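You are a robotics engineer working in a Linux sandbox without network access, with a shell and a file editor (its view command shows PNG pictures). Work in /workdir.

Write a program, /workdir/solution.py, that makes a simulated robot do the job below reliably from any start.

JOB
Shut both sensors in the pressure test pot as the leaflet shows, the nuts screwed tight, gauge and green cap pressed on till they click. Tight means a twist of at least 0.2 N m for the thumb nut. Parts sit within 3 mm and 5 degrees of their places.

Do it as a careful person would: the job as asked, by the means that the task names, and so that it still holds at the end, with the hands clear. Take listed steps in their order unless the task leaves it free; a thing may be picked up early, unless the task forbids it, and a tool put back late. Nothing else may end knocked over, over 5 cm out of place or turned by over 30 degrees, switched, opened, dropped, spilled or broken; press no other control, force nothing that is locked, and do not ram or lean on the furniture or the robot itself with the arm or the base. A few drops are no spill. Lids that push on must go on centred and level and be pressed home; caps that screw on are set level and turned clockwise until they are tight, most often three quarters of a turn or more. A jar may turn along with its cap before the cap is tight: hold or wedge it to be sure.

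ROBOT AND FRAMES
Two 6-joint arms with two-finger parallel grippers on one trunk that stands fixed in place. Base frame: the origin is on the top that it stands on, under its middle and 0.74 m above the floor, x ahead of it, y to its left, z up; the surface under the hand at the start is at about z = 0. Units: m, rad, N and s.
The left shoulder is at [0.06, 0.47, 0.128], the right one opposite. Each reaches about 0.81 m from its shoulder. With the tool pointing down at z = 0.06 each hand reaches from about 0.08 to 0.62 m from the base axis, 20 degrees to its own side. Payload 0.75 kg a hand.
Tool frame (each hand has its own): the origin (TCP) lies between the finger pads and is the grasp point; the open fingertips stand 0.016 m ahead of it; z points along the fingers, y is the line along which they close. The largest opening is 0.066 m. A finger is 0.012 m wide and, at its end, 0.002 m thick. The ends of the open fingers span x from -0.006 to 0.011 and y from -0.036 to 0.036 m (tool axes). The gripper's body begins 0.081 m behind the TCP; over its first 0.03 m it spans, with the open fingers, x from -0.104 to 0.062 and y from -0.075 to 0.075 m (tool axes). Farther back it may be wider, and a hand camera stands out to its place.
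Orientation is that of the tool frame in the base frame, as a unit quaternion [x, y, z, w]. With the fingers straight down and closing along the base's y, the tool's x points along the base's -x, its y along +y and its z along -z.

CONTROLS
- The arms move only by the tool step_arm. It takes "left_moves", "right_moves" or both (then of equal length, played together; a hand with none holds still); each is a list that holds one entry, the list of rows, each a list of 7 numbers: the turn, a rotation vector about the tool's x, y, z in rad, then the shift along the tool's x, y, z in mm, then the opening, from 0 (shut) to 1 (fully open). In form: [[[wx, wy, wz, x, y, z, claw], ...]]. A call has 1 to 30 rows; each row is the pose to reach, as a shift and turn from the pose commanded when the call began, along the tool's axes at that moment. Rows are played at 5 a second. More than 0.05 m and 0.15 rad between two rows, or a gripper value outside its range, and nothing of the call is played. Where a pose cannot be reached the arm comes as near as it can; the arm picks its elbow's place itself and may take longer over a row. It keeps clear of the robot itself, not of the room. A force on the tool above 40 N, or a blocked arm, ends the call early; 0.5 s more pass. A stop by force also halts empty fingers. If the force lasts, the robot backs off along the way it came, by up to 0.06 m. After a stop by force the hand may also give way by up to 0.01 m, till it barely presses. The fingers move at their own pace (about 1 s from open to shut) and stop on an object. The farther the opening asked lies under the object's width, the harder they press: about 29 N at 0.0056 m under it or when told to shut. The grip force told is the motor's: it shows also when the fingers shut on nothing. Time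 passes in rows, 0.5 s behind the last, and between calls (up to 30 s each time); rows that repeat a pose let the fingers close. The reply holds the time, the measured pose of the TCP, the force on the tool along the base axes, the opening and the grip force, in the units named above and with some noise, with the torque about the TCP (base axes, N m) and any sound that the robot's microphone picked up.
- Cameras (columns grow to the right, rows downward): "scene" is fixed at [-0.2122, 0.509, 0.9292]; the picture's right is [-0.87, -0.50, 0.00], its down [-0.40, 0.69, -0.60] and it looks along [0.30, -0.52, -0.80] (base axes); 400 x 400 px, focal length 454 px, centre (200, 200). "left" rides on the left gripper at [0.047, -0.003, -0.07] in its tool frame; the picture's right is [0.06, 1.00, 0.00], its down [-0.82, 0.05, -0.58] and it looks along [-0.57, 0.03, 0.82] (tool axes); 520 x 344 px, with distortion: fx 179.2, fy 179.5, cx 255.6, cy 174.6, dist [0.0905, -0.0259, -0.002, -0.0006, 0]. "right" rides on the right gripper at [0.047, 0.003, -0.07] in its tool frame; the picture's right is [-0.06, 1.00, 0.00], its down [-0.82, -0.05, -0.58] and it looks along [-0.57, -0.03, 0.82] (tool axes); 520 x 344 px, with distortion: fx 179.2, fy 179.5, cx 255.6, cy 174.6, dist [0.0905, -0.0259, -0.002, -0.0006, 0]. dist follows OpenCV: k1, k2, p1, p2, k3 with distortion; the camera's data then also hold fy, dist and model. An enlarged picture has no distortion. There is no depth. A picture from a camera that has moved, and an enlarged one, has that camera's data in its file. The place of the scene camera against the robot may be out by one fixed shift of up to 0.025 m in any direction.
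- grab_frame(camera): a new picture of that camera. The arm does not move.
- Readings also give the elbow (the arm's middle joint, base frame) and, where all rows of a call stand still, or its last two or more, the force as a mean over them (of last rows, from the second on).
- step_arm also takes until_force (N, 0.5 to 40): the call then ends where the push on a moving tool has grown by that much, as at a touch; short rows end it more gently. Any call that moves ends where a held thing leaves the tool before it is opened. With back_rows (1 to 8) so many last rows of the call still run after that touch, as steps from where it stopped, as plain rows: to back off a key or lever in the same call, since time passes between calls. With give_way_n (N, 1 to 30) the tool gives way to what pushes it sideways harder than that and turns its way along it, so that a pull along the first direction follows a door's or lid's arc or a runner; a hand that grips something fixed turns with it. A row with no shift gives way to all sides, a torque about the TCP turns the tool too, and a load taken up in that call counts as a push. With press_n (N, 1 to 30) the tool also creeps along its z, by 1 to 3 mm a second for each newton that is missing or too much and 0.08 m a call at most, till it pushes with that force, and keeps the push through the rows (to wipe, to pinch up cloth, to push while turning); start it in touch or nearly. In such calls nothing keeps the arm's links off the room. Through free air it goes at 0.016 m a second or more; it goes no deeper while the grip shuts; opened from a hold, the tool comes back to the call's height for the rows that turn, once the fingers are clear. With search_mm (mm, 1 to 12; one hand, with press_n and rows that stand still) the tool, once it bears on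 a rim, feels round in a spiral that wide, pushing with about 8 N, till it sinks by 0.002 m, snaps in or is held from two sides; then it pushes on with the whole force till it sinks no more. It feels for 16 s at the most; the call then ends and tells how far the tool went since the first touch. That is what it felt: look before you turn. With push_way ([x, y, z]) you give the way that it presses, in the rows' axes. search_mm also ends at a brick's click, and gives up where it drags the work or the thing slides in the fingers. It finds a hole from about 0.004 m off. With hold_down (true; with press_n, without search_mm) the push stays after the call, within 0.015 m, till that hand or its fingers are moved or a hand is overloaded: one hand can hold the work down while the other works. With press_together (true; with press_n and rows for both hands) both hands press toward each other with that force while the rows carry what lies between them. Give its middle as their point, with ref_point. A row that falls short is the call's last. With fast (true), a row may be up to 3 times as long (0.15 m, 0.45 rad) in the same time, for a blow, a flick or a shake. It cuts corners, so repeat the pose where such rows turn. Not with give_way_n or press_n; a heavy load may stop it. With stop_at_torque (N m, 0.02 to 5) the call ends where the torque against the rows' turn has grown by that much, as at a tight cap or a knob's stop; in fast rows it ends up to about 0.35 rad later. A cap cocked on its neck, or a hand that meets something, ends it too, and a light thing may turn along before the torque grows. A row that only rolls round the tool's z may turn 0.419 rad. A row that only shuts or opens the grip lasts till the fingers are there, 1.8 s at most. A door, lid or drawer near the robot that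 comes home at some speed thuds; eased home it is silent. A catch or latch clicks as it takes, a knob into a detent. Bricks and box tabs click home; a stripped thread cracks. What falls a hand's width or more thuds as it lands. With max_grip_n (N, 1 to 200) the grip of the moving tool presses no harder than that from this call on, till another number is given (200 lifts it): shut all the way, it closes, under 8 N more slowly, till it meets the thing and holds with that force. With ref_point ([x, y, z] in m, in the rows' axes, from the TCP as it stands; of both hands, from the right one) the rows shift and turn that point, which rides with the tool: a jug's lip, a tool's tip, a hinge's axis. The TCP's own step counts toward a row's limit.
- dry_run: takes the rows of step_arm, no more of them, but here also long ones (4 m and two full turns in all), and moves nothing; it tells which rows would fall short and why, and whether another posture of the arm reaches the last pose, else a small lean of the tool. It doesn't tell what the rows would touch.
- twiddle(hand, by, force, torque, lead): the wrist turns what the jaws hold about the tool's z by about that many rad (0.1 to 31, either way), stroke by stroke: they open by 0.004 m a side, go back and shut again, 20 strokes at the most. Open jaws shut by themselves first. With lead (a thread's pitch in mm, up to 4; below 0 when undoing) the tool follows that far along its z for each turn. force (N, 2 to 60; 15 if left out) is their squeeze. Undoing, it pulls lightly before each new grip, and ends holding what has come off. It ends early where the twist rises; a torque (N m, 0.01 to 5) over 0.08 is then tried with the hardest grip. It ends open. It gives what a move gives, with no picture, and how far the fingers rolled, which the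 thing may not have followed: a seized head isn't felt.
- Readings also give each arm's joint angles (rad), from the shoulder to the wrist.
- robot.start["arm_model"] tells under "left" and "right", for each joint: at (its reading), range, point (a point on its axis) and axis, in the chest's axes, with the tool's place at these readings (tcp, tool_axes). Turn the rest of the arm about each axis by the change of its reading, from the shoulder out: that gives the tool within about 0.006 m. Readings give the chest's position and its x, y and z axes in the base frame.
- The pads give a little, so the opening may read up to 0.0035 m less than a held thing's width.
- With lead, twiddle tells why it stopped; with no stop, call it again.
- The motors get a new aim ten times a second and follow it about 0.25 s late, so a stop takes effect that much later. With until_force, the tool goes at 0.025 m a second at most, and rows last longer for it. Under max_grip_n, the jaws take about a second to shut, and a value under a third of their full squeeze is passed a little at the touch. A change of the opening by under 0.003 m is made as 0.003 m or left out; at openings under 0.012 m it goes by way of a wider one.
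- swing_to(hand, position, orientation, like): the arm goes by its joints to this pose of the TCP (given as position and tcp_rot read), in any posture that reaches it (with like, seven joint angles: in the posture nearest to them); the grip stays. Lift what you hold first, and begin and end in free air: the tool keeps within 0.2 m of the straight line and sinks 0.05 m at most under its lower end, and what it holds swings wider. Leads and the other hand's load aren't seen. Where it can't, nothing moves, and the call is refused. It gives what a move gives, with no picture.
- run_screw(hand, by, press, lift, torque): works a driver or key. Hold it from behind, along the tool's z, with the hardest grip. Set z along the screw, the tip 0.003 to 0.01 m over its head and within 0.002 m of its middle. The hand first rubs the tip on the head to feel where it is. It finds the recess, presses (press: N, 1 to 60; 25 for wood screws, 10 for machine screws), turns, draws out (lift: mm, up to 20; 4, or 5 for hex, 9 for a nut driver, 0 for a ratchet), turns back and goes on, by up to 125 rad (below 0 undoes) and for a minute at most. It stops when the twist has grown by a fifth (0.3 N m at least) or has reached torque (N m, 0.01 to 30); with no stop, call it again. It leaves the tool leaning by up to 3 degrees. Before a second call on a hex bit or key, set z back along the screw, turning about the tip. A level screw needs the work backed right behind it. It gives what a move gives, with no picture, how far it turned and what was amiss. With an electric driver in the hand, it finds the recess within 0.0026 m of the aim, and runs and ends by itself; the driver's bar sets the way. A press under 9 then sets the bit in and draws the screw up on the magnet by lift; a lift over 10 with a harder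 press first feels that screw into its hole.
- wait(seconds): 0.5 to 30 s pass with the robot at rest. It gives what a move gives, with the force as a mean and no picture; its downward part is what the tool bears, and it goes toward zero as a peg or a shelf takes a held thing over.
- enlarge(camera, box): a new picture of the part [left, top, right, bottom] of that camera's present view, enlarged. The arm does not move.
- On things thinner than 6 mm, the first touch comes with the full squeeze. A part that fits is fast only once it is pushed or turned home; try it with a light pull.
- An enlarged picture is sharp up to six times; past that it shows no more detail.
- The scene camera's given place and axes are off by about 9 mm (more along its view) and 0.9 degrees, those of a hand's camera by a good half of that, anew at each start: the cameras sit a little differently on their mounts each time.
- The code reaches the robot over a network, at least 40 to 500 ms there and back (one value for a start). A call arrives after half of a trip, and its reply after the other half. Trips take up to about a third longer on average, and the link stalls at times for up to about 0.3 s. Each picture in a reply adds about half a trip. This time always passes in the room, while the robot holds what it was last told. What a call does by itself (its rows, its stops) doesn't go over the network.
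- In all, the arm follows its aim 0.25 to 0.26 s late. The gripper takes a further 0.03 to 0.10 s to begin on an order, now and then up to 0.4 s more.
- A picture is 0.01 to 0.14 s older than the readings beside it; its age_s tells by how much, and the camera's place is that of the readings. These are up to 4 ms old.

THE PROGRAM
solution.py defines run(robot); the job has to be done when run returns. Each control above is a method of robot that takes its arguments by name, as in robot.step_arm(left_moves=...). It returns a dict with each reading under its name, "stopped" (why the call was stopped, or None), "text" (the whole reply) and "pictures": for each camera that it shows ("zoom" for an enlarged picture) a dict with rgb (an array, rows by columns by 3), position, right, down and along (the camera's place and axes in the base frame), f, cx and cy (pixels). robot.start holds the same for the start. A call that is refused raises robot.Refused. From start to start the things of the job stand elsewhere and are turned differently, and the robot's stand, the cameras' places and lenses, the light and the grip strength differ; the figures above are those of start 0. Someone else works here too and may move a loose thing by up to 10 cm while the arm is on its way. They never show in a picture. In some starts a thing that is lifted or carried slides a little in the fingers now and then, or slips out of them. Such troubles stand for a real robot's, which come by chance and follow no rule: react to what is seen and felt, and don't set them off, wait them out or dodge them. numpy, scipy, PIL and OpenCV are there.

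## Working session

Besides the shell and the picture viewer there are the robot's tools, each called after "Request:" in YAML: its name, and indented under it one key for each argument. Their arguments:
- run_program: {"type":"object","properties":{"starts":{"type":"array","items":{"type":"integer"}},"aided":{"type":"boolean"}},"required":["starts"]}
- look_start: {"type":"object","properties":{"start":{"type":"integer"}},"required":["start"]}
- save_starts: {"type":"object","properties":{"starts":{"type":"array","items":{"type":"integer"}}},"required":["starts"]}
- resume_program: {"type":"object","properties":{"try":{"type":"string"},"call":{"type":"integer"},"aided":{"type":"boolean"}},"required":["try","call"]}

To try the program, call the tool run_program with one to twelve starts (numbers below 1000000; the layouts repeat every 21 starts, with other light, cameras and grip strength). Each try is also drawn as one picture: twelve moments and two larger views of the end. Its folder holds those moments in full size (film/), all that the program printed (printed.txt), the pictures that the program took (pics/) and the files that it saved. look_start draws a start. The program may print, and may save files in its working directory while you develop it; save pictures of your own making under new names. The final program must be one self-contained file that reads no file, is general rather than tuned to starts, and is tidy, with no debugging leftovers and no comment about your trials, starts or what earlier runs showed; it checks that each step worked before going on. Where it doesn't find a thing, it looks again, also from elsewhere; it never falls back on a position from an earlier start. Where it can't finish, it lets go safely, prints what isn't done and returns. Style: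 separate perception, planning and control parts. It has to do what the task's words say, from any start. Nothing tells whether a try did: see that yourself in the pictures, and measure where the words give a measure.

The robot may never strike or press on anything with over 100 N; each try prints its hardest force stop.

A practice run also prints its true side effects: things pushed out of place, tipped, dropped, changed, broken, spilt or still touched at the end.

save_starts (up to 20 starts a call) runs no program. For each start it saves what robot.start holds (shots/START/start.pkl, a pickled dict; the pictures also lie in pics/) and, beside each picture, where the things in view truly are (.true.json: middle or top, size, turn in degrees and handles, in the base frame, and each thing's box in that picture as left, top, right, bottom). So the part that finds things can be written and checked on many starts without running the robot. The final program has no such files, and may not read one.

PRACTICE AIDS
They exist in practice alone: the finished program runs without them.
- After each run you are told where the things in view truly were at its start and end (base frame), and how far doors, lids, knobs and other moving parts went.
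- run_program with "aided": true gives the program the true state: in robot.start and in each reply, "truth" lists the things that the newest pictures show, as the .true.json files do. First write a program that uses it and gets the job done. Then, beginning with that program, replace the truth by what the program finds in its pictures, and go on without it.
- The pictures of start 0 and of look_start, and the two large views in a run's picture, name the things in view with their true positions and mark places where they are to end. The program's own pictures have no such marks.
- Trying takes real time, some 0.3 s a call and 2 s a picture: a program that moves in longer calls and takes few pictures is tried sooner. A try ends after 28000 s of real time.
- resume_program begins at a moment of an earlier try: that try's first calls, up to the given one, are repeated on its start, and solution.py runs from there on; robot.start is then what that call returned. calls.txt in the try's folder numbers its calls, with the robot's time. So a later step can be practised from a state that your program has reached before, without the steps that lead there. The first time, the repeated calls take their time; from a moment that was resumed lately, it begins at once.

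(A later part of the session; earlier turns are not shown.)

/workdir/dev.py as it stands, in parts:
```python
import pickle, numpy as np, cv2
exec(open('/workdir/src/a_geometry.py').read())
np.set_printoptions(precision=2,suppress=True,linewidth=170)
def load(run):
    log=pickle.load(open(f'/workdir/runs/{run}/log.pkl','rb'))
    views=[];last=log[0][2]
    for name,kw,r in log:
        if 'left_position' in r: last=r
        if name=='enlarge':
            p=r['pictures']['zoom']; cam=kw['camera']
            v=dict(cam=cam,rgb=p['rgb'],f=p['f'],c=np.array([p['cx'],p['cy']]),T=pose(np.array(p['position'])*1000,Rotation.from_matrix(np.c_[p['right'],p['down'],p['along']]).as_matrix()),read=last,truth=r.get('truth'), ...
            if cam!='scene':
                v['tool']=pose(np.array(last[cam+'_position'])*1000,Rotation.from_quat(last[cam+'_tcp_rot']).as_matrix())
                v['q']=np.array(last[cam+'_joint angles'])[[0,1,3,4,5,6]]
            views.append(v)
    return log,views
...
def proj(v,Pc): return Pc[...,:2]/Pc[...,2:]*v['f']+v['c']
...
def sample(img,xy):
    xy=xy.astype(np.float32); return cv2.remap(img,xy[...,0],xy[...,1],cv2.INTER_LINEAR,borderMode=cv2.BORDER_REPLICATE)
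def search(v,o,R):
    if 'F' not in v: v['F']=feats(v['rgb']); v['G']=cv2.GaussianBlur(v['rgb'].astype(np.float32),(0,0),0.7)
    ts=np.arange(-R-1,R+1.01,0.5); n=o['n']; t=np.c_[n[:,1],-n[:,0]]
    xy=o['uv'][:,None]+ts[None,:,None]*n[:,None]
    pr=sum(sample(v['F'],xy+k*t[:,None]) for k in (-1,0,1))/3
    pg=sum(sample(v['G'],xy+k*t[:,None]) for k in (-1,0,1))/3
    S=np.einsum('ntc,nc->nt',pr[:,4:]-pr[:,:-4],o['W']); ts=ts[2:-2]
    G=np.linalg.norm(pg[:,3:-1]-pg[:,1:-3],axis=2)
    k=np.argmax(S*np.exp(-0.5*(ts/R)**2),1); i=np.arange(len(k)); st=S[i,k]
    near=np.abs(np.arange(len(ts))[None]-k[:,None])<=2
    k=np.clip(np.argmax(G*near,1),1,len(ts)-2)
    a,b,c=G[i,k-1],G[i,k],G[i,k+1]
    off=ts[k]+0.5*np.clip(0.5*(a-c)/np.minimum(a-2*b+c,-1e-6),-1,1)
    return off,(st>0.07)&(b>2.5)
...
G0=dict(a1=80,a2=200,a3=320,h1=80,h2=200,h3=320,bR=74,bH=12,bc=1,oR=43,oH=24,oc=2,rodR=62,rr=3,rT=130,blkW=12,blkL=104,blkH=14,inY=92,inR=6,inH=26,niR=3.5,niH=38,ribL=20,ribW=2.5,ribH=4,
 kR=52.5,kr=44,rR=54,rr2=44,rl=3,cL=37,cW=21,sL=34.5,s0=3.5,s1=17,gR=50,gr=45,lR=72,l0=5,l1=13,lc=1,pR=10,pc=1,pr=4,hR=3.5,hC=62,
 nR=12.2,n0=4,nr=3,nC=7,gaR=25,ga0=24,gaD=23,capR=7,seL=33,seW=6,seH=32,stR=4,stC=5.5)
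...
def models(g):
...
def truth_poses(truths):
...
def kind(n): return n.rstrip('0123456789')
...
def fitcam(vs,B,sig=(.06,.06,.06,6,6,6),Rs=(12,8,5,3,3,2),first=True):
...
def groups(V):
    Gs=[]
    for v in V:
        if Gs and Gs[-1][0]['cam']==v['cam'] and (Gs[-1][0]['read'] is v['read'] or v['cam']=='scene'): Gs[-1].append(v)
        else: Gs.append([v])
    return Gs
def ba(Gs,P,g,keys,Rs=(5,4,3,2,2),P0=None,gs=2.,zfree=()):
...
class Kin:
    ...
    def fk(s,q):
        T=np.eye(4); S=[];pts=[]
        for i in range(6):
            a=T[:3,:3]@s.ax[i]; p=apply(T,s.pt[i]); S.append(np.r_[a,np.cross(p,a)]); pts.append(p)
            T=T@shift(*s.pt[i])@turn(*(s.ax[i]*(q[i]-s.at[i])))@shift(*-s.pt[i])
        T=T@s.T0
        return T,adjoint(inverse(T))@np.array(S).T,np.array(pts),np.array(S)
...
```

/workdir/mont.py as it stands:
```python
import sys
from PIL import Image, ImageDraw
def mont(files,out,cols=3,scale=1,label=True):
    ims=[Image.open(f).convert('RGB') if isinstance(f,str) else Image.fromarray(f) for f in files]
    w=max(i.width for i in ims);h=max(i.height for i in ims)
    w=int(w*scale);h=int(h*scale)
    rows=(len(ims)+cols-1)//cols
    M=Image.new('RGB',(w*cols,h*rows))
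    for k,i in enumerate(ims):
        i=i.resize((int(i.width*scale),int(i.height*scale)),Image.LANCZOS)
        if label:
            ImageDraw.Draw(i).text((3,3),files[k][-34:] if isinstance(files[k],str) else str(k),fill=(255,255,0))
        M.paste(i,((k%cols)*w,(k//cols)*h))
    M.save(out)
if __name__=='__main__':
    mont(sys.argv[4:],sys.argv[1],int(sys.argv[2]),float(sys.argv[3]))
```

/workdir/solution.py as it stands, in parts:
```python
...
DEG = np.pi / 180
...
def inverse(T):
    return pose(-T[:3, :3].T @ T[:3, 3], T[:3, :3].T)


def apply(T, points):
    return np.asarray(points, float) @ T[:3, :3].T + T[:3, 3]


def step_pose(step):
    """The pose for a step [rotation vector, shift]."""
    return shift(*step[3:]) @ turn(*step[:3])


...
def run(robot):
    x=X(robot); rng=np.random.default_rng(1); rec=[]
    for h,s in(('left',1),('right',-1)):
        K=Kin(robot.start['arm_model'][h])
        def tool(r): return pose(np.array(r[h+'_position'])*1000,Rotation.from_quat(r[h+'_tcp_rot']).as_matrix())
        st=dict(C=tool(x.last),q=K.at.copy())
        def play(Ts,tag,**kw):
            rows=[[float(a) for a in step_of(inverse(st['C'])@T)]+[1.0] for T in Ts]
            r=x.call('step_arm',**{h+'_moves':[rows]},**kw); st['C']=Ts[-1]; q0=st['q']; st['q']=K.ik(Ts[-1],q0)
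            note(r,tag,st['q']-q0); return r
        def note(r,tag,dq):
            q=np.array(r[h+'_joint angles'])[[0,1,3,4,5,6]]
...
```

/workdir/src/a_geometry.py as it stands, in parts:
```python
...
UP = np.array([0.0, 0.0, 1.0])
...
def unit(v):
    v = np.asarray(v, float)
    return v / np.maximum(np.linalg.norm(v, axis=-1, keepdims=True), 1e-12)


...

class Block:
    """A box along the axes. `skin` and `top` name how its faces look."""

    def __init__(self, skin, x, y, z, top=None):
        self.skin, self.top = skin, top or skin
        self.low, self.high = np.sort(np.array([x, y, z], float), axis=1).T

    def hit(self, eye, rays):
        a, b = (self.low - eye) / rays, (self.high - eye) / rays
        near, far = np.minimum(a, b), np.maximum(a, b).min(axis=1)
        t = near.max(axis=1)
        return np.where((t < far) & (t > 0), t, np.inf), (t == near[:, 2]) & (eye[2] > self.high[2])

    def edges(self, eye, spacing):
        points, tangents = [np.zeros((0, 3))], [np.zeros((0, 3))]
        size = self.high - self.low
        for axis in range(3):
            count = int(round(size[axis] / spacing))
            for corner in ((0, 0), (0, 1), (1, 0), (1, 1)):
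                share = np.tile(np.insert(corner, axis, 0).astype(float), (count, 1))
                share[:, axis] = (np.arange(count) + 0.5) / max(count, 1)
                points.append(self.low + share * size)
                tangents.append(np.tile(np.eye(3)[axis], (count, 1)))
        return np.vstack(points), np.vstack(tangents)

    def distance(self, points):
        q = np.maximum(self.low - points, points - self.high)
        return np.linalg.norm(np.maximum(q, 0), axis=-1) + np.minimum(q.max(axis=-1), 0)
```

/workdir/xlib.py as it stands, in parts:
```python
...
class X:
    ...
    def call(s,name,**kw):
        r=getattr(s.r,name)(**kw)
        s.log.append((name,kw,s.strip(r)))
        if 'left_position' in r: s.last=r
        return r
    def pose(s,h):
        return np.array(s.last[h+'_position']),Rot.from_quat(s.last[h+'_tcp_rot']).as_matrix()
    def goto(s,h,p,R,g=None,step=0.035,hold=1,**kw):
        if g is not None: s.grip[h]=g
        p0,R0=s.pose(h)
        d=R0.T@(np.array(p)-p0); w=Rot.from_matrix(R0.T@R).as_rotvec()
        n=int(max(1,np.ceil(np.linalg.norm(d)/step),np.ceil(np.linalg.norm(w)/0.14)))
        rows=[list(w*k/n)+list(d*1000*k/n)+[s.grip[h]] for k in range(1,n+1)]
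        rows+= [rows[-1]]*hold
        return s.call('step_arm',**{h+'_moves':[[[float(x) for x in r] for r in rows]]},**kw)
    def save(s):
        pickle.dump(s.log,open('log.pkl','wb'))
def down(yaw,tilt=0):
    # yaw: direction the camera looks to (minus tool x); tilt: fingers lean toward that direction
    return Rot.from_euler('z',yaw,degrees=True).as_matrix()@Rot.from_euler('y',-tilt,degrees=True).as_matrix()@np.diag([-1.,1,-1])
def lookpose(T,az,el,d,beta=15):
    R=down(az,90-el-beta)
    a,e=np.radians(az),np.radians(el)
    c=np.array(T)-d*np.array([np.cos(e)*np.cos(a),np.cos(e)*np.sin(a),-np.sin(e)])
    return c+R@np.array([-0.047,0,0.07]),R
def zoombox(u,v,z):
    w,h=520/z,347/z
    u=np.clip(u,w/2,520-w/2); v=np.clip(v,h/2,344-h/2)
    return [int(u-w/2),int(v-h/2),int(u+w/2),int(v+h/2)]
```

```bash
cd /workdir
cat > e5.py <<'EOF'
def run(robot):
    x=X(robot)
    x.goto('left',[0.27,0.2,0.22],down(-60)); x.goto('right',[0.27,-0.3,0.25],down(60,30))
    x.goto('right',[0.27,-0.22,0.3],down(90,60))
    p,R=lookpose([0.27,0.12,0.26],90,0,0.27); x.goto('right',p,R); x.goto('right',p,R)
    for yaw,g in ((0,1),(-90,1),(-90,0.0),(-180,0.3),(-90,0.3)):
        x.goto('left',[0.27,0.12,0.2],down(yaw),g=g);x.goto('left',[0.27,0.12,0.2],down(yaw),hold=4)
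        x.call('wait',seconds=.5)
        x.call('enlarge',camera='right',box=zoombox(256,109,2.0))
        x.call('enlarge',camera='right',box=zoombox(256,75,5))
        x.call('enlarge',camera='left',box=[130,100,390,273])
    x.save()
EOF
cat xlib.py e5.py > solution.py; cat > t12.py <<'EOF'
from dev import *
from mont import mont
log,V=load('008_start0'); am=log[0][2]['arm_model']
cal={'left':([0.93,0.6,-0.18,-2.62,-0.08,1.54],[0.12,0.15,0.1,-5.87,-1.65,1.94]),'right':([1.29,0.6,-0.13,-2.96,-0.46,-0.07],[0.07,-0.13,-0.1,3.7,2.21,-5.59])}
def truetool(r,h):
    K=Kin(am[h]); q=np.array(r[h+'_joint angles'])[[0,1,3,4,5,6]]
    T=pose(np.array(r[h+'_position'])*1000,Rotation.from_quat(r[h+'_tcp_rot']).as_matrix())
    return T@inverse(K.fk(q)[0])@K.fk(q+np.array(cal[h][0])*DEG)[0],T
ims=[]
for i,v in enumerate(V):
    if v['cam']!='right' or i%3 or i>9: continue
    Tt,Tr=truetool(v['read'],'right'); C=Tt@inverse(Tr)@v['T']@step_pose(np.array(cal['right'][1])*[DEG,DEG,DEG,1,1,1])
    L=truetool(v['read'],'left')[0]; A=inverse(C)@L
    ax=1 if i in(0,9) else 0
    ax=0 if abs(A[2,0])<.5 else 1
    a=np.arange(-120,120,1/3); z=np.arange(-190,30,1/3); X,Z=np.meshgrid(a,z); Pp=np.zeros(X.shape+(3,)); Pp[...,ax]=X; Pp[...,2]=Z
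    im=sample(v['rgb'],proj(v,apply(A,Pp))); im=(255*(im/255.)**.55).astype(np.uint8)
    for t in range(-120,121,20):
        cv2.line(im,((t+120)*3,0),((t+120)*3,660),(0,255,0) if t else (255,0,0),1); cv2.putText(im,str(t),((t+120)*3,655),0,.4,(255,255,0))
    for t in range(-180,30,20):
        cv2.line(im,(0,(t+190)*3),(720,(t+190)*3),(0,255,0) if t else (255,0,0),1); cv2.putText(im,str(t),(0,(t+190)*3),0,.4,(255,255,0))
    print(i,'axis',ax,'eye',inverse(A)[:3,3],v['read']['left_gripper_width']); ims.append(im)
mont(ims,'v/a.png',2,1)
EOF
```

```text
(no output)
```

Request:
run_program:
  starts: [0]
  aided: true

```text
start 0: the program ran to its end; ended at 49 s after 35 calls; force stops 0; side effects: none; picture: runs/008_start0/film.png
truly, at the start (base frame, m): test pot base middle [0.195, -0.022, 0.065], turned -90.0 degrees; lower seal middle [0.031, 0.144, 0.012], turned -80.0 degrees; sensor cradle middle [-0.01, 0.258, 0.01], turned -88.0 degrees; finished sensor middle [0.041, -0.19, 0.038], turned -68.0 degrees; finished sensor middle [0.072, -0.177, 0.038], turned -68.0 degrees; clear barrel middle [0.189, 0.306, 0.045], turned -89.0 degrees; upper seal middle [0.254, 0.171, 0.004], turned -85.0 degrees; pot lid middle [0.273, -0.213, 0.018], turned -80.0 degrees; thumb nut middle [0.216, -0.366, 0.008], turned -96.0 degrees; thumb nut middle [0.164, -0.373, 0.008], turned -81.0 degrees; thumb nut middle [0.292, -0.349, 0.008], turned -85.0 degrees; pressure gauge middle [0.085, -0.254, 0.027], turned -68.0 degrees; safety goggles middle [0.6, 0.54, 0.037], turned -76.0 degrees; sensor holder middle [0.068, -0.212, 0.008], turned -68.0 degrees; leaflet middle [0.499, -0.048, 0.133], turned -98.0 degrees
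truly, at the end (base frame, m): test pot base middle [0.195, -0.022, 0.065], turned -90.0 degrees; lower seal middle [0.031, 0.144, 0.012], turned -80.0 degrees; sensor cradle middle [-0.01, 0.258, 0.01], turned -88.0 degrees; finished sensor middle [0.041, -0.19, 0.038], turned -68.0 degrees; finished sensor middle [0.072, -0.177, 0.038], turned -68.0 degrees; clear barrel middle [0.189, 0.306, 0.045], turned -89.0 degrees; upper seal middle [0.254, 0.171, 0.004], turned -85.0 degrees; pot lid middle [0.273, -0.213, 0.018], turned -80.0 degrees; thumb nut middle [0.216, -0.366, 0.008], turned -96.0 degrees; thumb nut middle [0.164, -0.373, 0.008], turned -81.0 degrees; thumb nut middle [0.292, -0.349, 0.008], turned -85.0 degrees; pressure gauge middle [0.085, -0.254, 0.027], turned -68.0 degrees; leaflet middle [0.499, -0.048, 0.133], turned -98.0 degrees; seal rest middle [0.031, 0.144, 0.005], turned -80.0 degrees; sensor holder middle [0.068, -0.212, 0.008], turned -68.0 degrees
```

```bash
cd /workdir; python3 t12.py
```

```text
0 axis 0 eye [  10.98 -268.44  -66.61] 0.066
3 axis 1 eye [-267.85  -12.14  -68.19] 0.066
6 axis 1 eye [-269.48  -11.7   -69.96] 0.0
9 axis 0 eye [-11.07 268.29 -66.82] 0.02
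```

View /workdir/v/a.png

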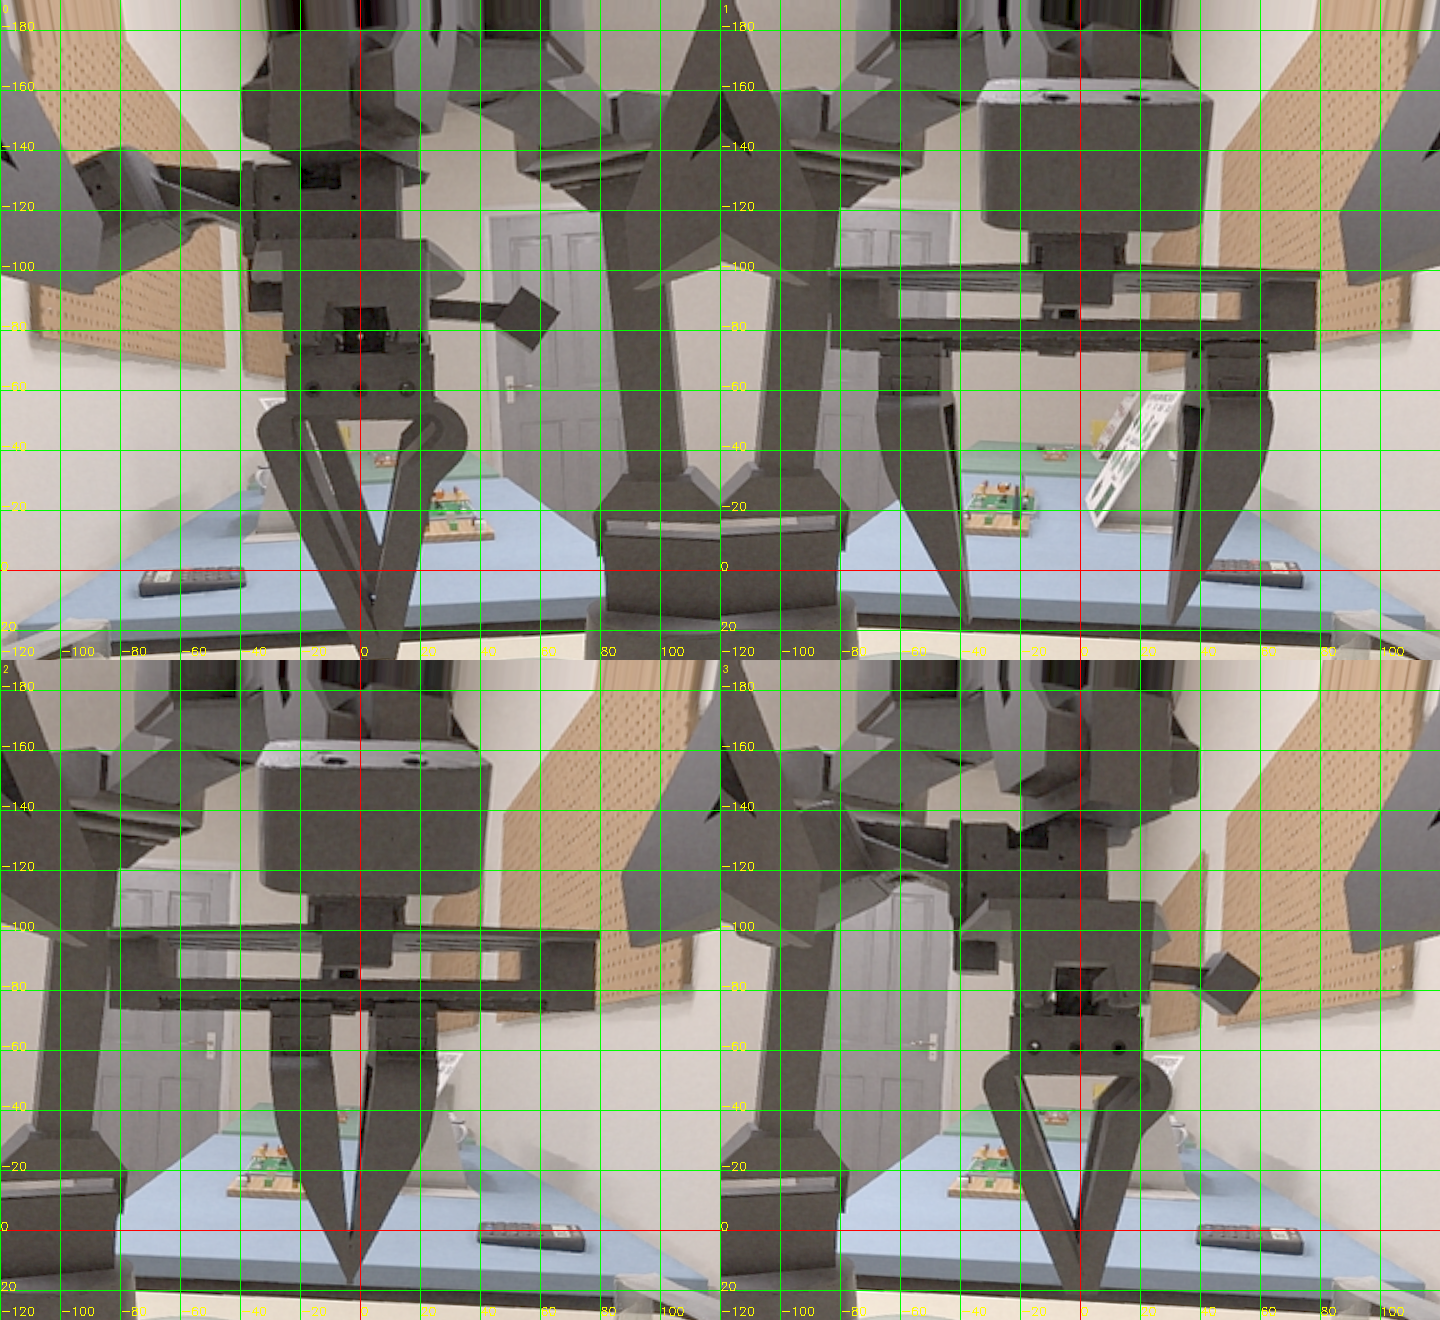

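```bash
cd /workdir
cat > t13.py <<'EOF'
from dev import *
from mont import mont
ims=[]
for run in ('005_start0','005_start1'):
    log,V=load(run)
    for v in V:
        if v['f']>200:
            ims.append((255*(v['rgb']/255.)**.6).astype(np.uint8)); print(v['cam'],v['read'][v['cam']+'_gripper_width'],v['f'],v['c'])
mont(ims[:9],'v/a.png',3,1)
EOF
python3 t13.py
```

```text
left 0.066 366.6 [251.5 149.7]
left 0.033 366.6 [251.5 149.7]
left 0.006 366.6 [251.5 149.7]
right 0.066 366.6 [251.5 149.7]
right 0.033 366.6 [251.5 149.7]
right 0.006 366.6 [251.5 149.7]
left 0.066 366.6 [251.5 149.7]
left 0.033 366.6 [251.5 149.7]
left 0.006 366.6 [251.5 149.7]
right 0.066 366.6 [251.5 149.7]
right 0.033 366.6 [251.5 149.7]
right 0.006 366.6 [251.5 149.7]
```

View /workdir/v/a.png

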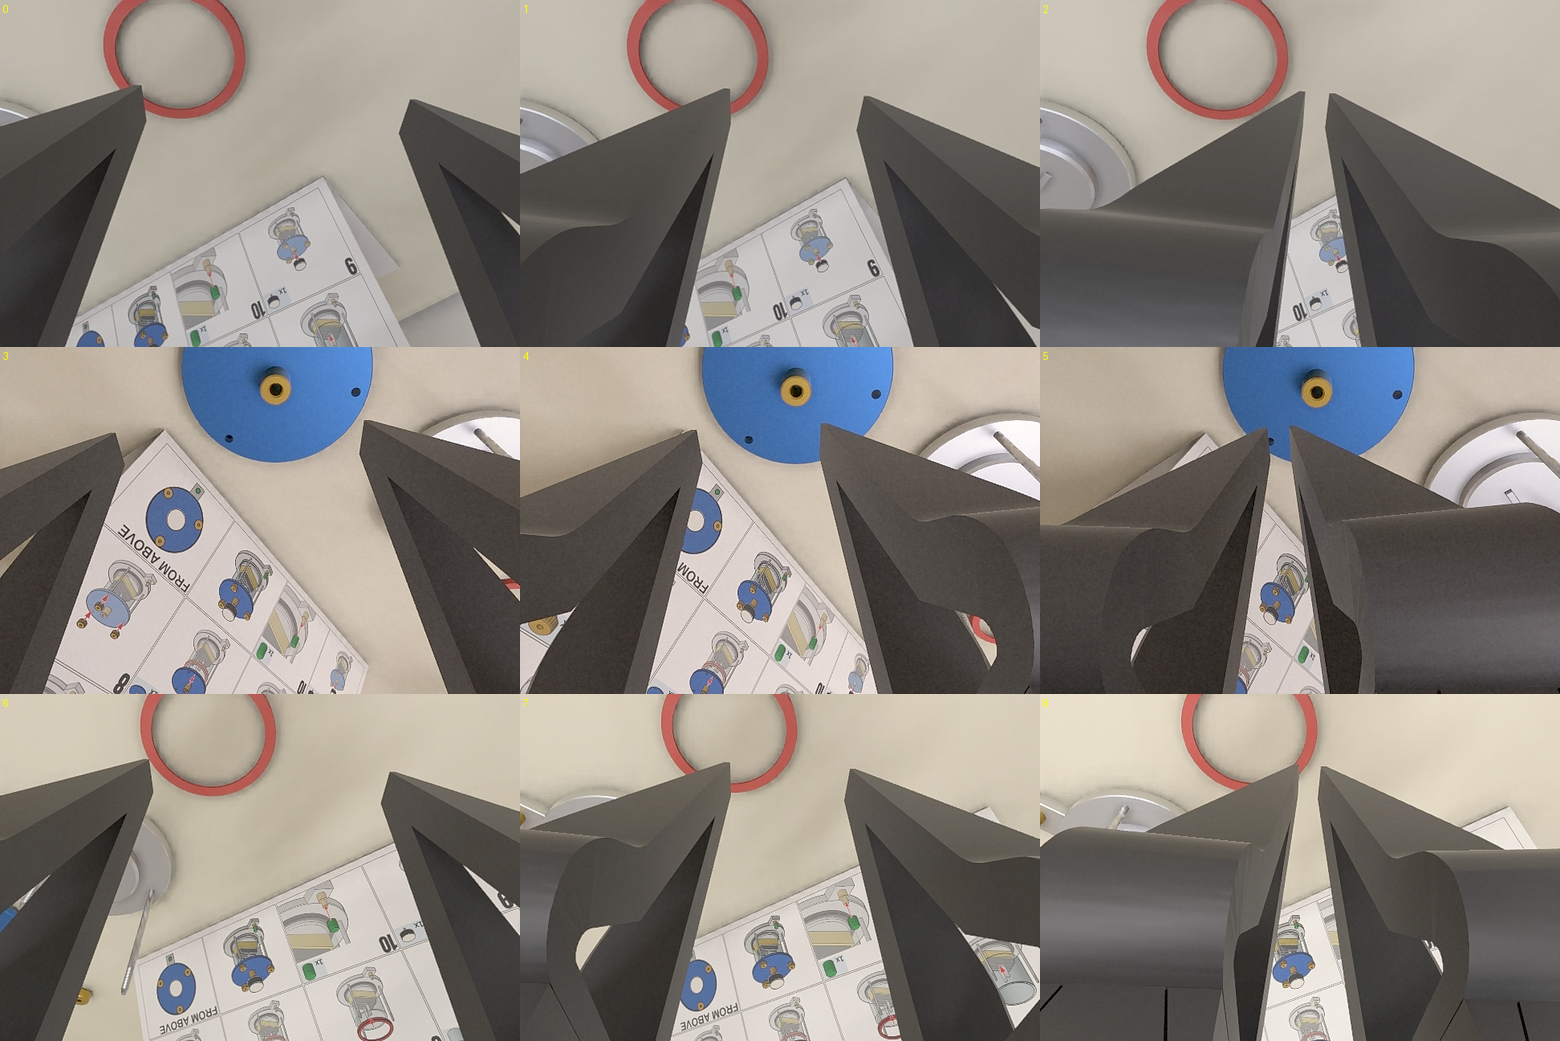

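```bash
cd /workdir; python3 - <<'EOF'
s=open('src/a_geometry.py').read()
s=s[:s.index('class Block:')]+'''class Block:
    """A box along the axes, which may taper to `top_x` and `top_y`."""

    def __init__(self, skin, x, y, z, top=None, top_x=None, top_y=None):
        self.skin, self.top = skin, top or skin
        levels = ((x, y, z[0]), (top_x or x, top_y or y, z[1]))
        self.corners = np.array([[(xs[i], ys[j], h) for i, j in ((0, 0), (1, 0), (1, 1), (0, 1))]
                                 for xs, ys, h in levels], float)
        low, high = self.corners
        sides = unit(np.cross(np.roll(low, -1, axis=0) - low, high - low))
        self.normals = np.vstack([sides, -UP, UP])
        self.offsets = np.r_[(sides * low).sum(axis=1), -z[0], z[1]]

    def hit(self, eye, rays):
        along = rays @ self.normals.T
        t = (self.offsets - self.normals @ eye) / along
        entries = np.where(along < 0, t, -np.inf)
        near, far = entries.max(axis=1), np.where(along < 0, np.inf, t).min(axis=1)
        return np.where((near < far) & (near > 0), near, np.inf), near == entries[:, 5]

    def edges(self, eye, spacing):
        low, high = self.corners
        starts = np.vstack([low, high, low])
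        spans = np.vstack([np.roll(low, -1, axis=0), np.roll(high, -1, axis=0), high]) - starts
        counts = np.round(np.linalg.norm(spans, axis=1) / spacing).astype(int)
        which = np.repeat(np.arange(12), counts)
        share = np.concatenate([(np.arange(n) + 0.5) / max(n, 1) for n in counts])
        return starts[which] + share[:, None] * spans[which], unit(spans)[which]

    def distance(self, points):
        beyond = points @ self.normals.T - self.offsets
        return np.linalg.norm(np.maximum(beyond, 0), axis=-1) + np.minimum(beyond.max(axis=-1), 0)
'''
open('src/a_geometry.py','w').write(s)
s=open('dev.py').read()
s=s.replace("c=np.array([p['cx'],p['cy']])","c=np.array([p['cx'],p['cy']])-COFF")
s=s.replace("def load(run):","import os\nCOFF=float(os.environ.get('COFF',0.5)); GAM=float(os.environ.get('GAM',1))\ndef load(run):")
s=s.replace("v['G']=cv2.GaussianBlur(v['rgb'].astype(np.float32),(0,0),0.7)","v['G']=cv2.GaussianBlur(255*(v['rgb'].astype(np.float32)/255)**GAM,(0,0),0.7)")
s=s.replace("(b>2.5)","(b>1.5)")
open('dev.py','w').write(s)
EOF
cat > t14.py <<'EOF'
from dev import *
np.seterr(all='ignore')
log,V=load('004_start0')
P=truth_poses([v['truth'] for v in V]); g=dict(G0); M=models(g); P0=dict(P)
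B={n:(T,M[kind(n)]) for n,T in P.items()}
Gs=groups(V)
for vs in Gs: fitcam(vs,B)
keys=[k for k in g if k not in('bR','rT','kR','rR','gR','lR','ribL','ribW','ribH','oR','oH','oc','a1','a2','a3','h1','h2','h3','stC')]
g,P=ba(Gs,P,g,keys,(4,3,2,2))
print('spread',np.polyfit([P0[n][1,3] for n in P],[P[n][1,3]-P0[n][1,3] for n in P],1)[0]*100,'%')
EOF
(COFF=0 GAM=1 python3 t14.py | tail -3 >o0.txt; COFF=0.5 GAM=2.2 python3 t14.py | tail -3 >o2.txt) & COFF=0.5 GAM=1 python3 t14.py | tail -3 > o1.txt; wait; cat o0.txt o1.txt o2.txt
```

```text
R 2 n 7103 mad 0.16457943604985703
bH=13.88(0.29) bc=0.67(0.30) rodR=61.88(0.11) rr=2.95(0.03) blkW=13.52(0.12) blkL=103.52(0.13) blkH=14.18(0.14) inY=91.12(0.10) inR=6.44(0.05) inH=24.07(0.18) niR=3.68(0.06) niH=35.09(0.14) kr=45.53(0.04) rr2=45.38(0.04) rl=2.27(0.15) cL=37.09(0.09) cW=20.99(0.06) sL=34.57(0.08) s0=3.60(0.03) s1=16.52(0.05) gr=45.27(0.08) l0=5.92(0.13) l1=13.17(0.11) lc=1.08(0.12) pR=10.83(0.06) pc=0.06(0.17) pr=4.20(2.00) hR=3.54(0.05) hC=62.11(0.09) nR=12.37(0.05) n0=5.11(0.10) nr=3.28(0.04) nC=7.46(0.10) gaR=24.90(0.06) ga0=23.97(0.16) gaD=22.86(0.06) capR=5.41(1.07) seL=32.37(0.11) seW=6.23(0.04) seH=33.75(0.12) stR=4.09(0.04)
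spread 0.044147955883674685 %
R 2 n 7247 mad 0.1492918897003821
bH=14.06(0.29) bc=0.69(0.29) rodR=61.94(0.10) rr=2.96(0.03) blkW=13.46(0.11) blkL=103.63(0.13) blkH=14.26(0.14) inY=91.08(0.10) inR=6.44(0.05) inH=24.13(0.17) niR=3.68(0.06) niH=35.18(0.14) kr=45.55(0.04) rr2=45.39(0.04) rl=2.31(0.14) cL=37.07(0.09) cW=20.98(0.06) sL=34.58(0.09) s0=3.60(0.03) s1=16.52(0.05) gr=45.29(0.08) l0=5.95(0.11) l1=13.25(0.09) lc=1.09(0.12) pR=10.82(0.06) pc=0.01(0.13) pr=4.25(0.11) hR=3.54(0.05) hC=62.10(0.09) nR=12.35(0.05) n0=5.08(0.10) nr=3.28(0.04) nC=7.49(0.10) gaR=24.88(0.06) ga0=23.93(0.15) gaD=22.85(0.06) capR=6.23(1.08) seL=32.40(0.11) seW=6.19(0.04) seH=33.83(0.12) stR=4.06(0.04)
spread 0.05467574612899988 %
R 2 n 7110 mad 0.14933138506912383
bH=14.00(0.28) bc=0.60(0.29) rodR=61.93(0.10) rr=2.96(0.03) blkW=13.39(0.11) blkL=103.65(0.13) blkH=14.34(0.14) inY=91.11(0.10) inR=6.48(0.05) inH=24.22(0.17) niR=3.71(0.06) niH=35.25(0.14) kr=45.48(0.04) rr2=45.41(0.04) rl=2.43(0.15) cL=37.09(0.09) cW=20.94(0.06) sL=34.63(0.09) s0=3.55(0.03) s1=16.57(0.05) gr=45.26(0.08) l0=6.04(0.11) l1=13.22(0.09) lc=0.90(0.13) pR=10.93(0.07) pc=0.04(0.13) pr=4.42(0.12) hR=3.66(0.05) hC=62.09(0.09) nR=12.41(0.05) n0=5.10(0.10) nr=3.31(0.04) nC=7.53(0.10) gaR=24.94(0.06) ga0=27.54(0.13) gaD=22.83(0.06) capR=6.30(1.07) seL=32.61(0.11) seW=6.21(0.04) seH=33.90(0.12) stR=4.05(0.04)
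spread 0.050106849359965205 %
```

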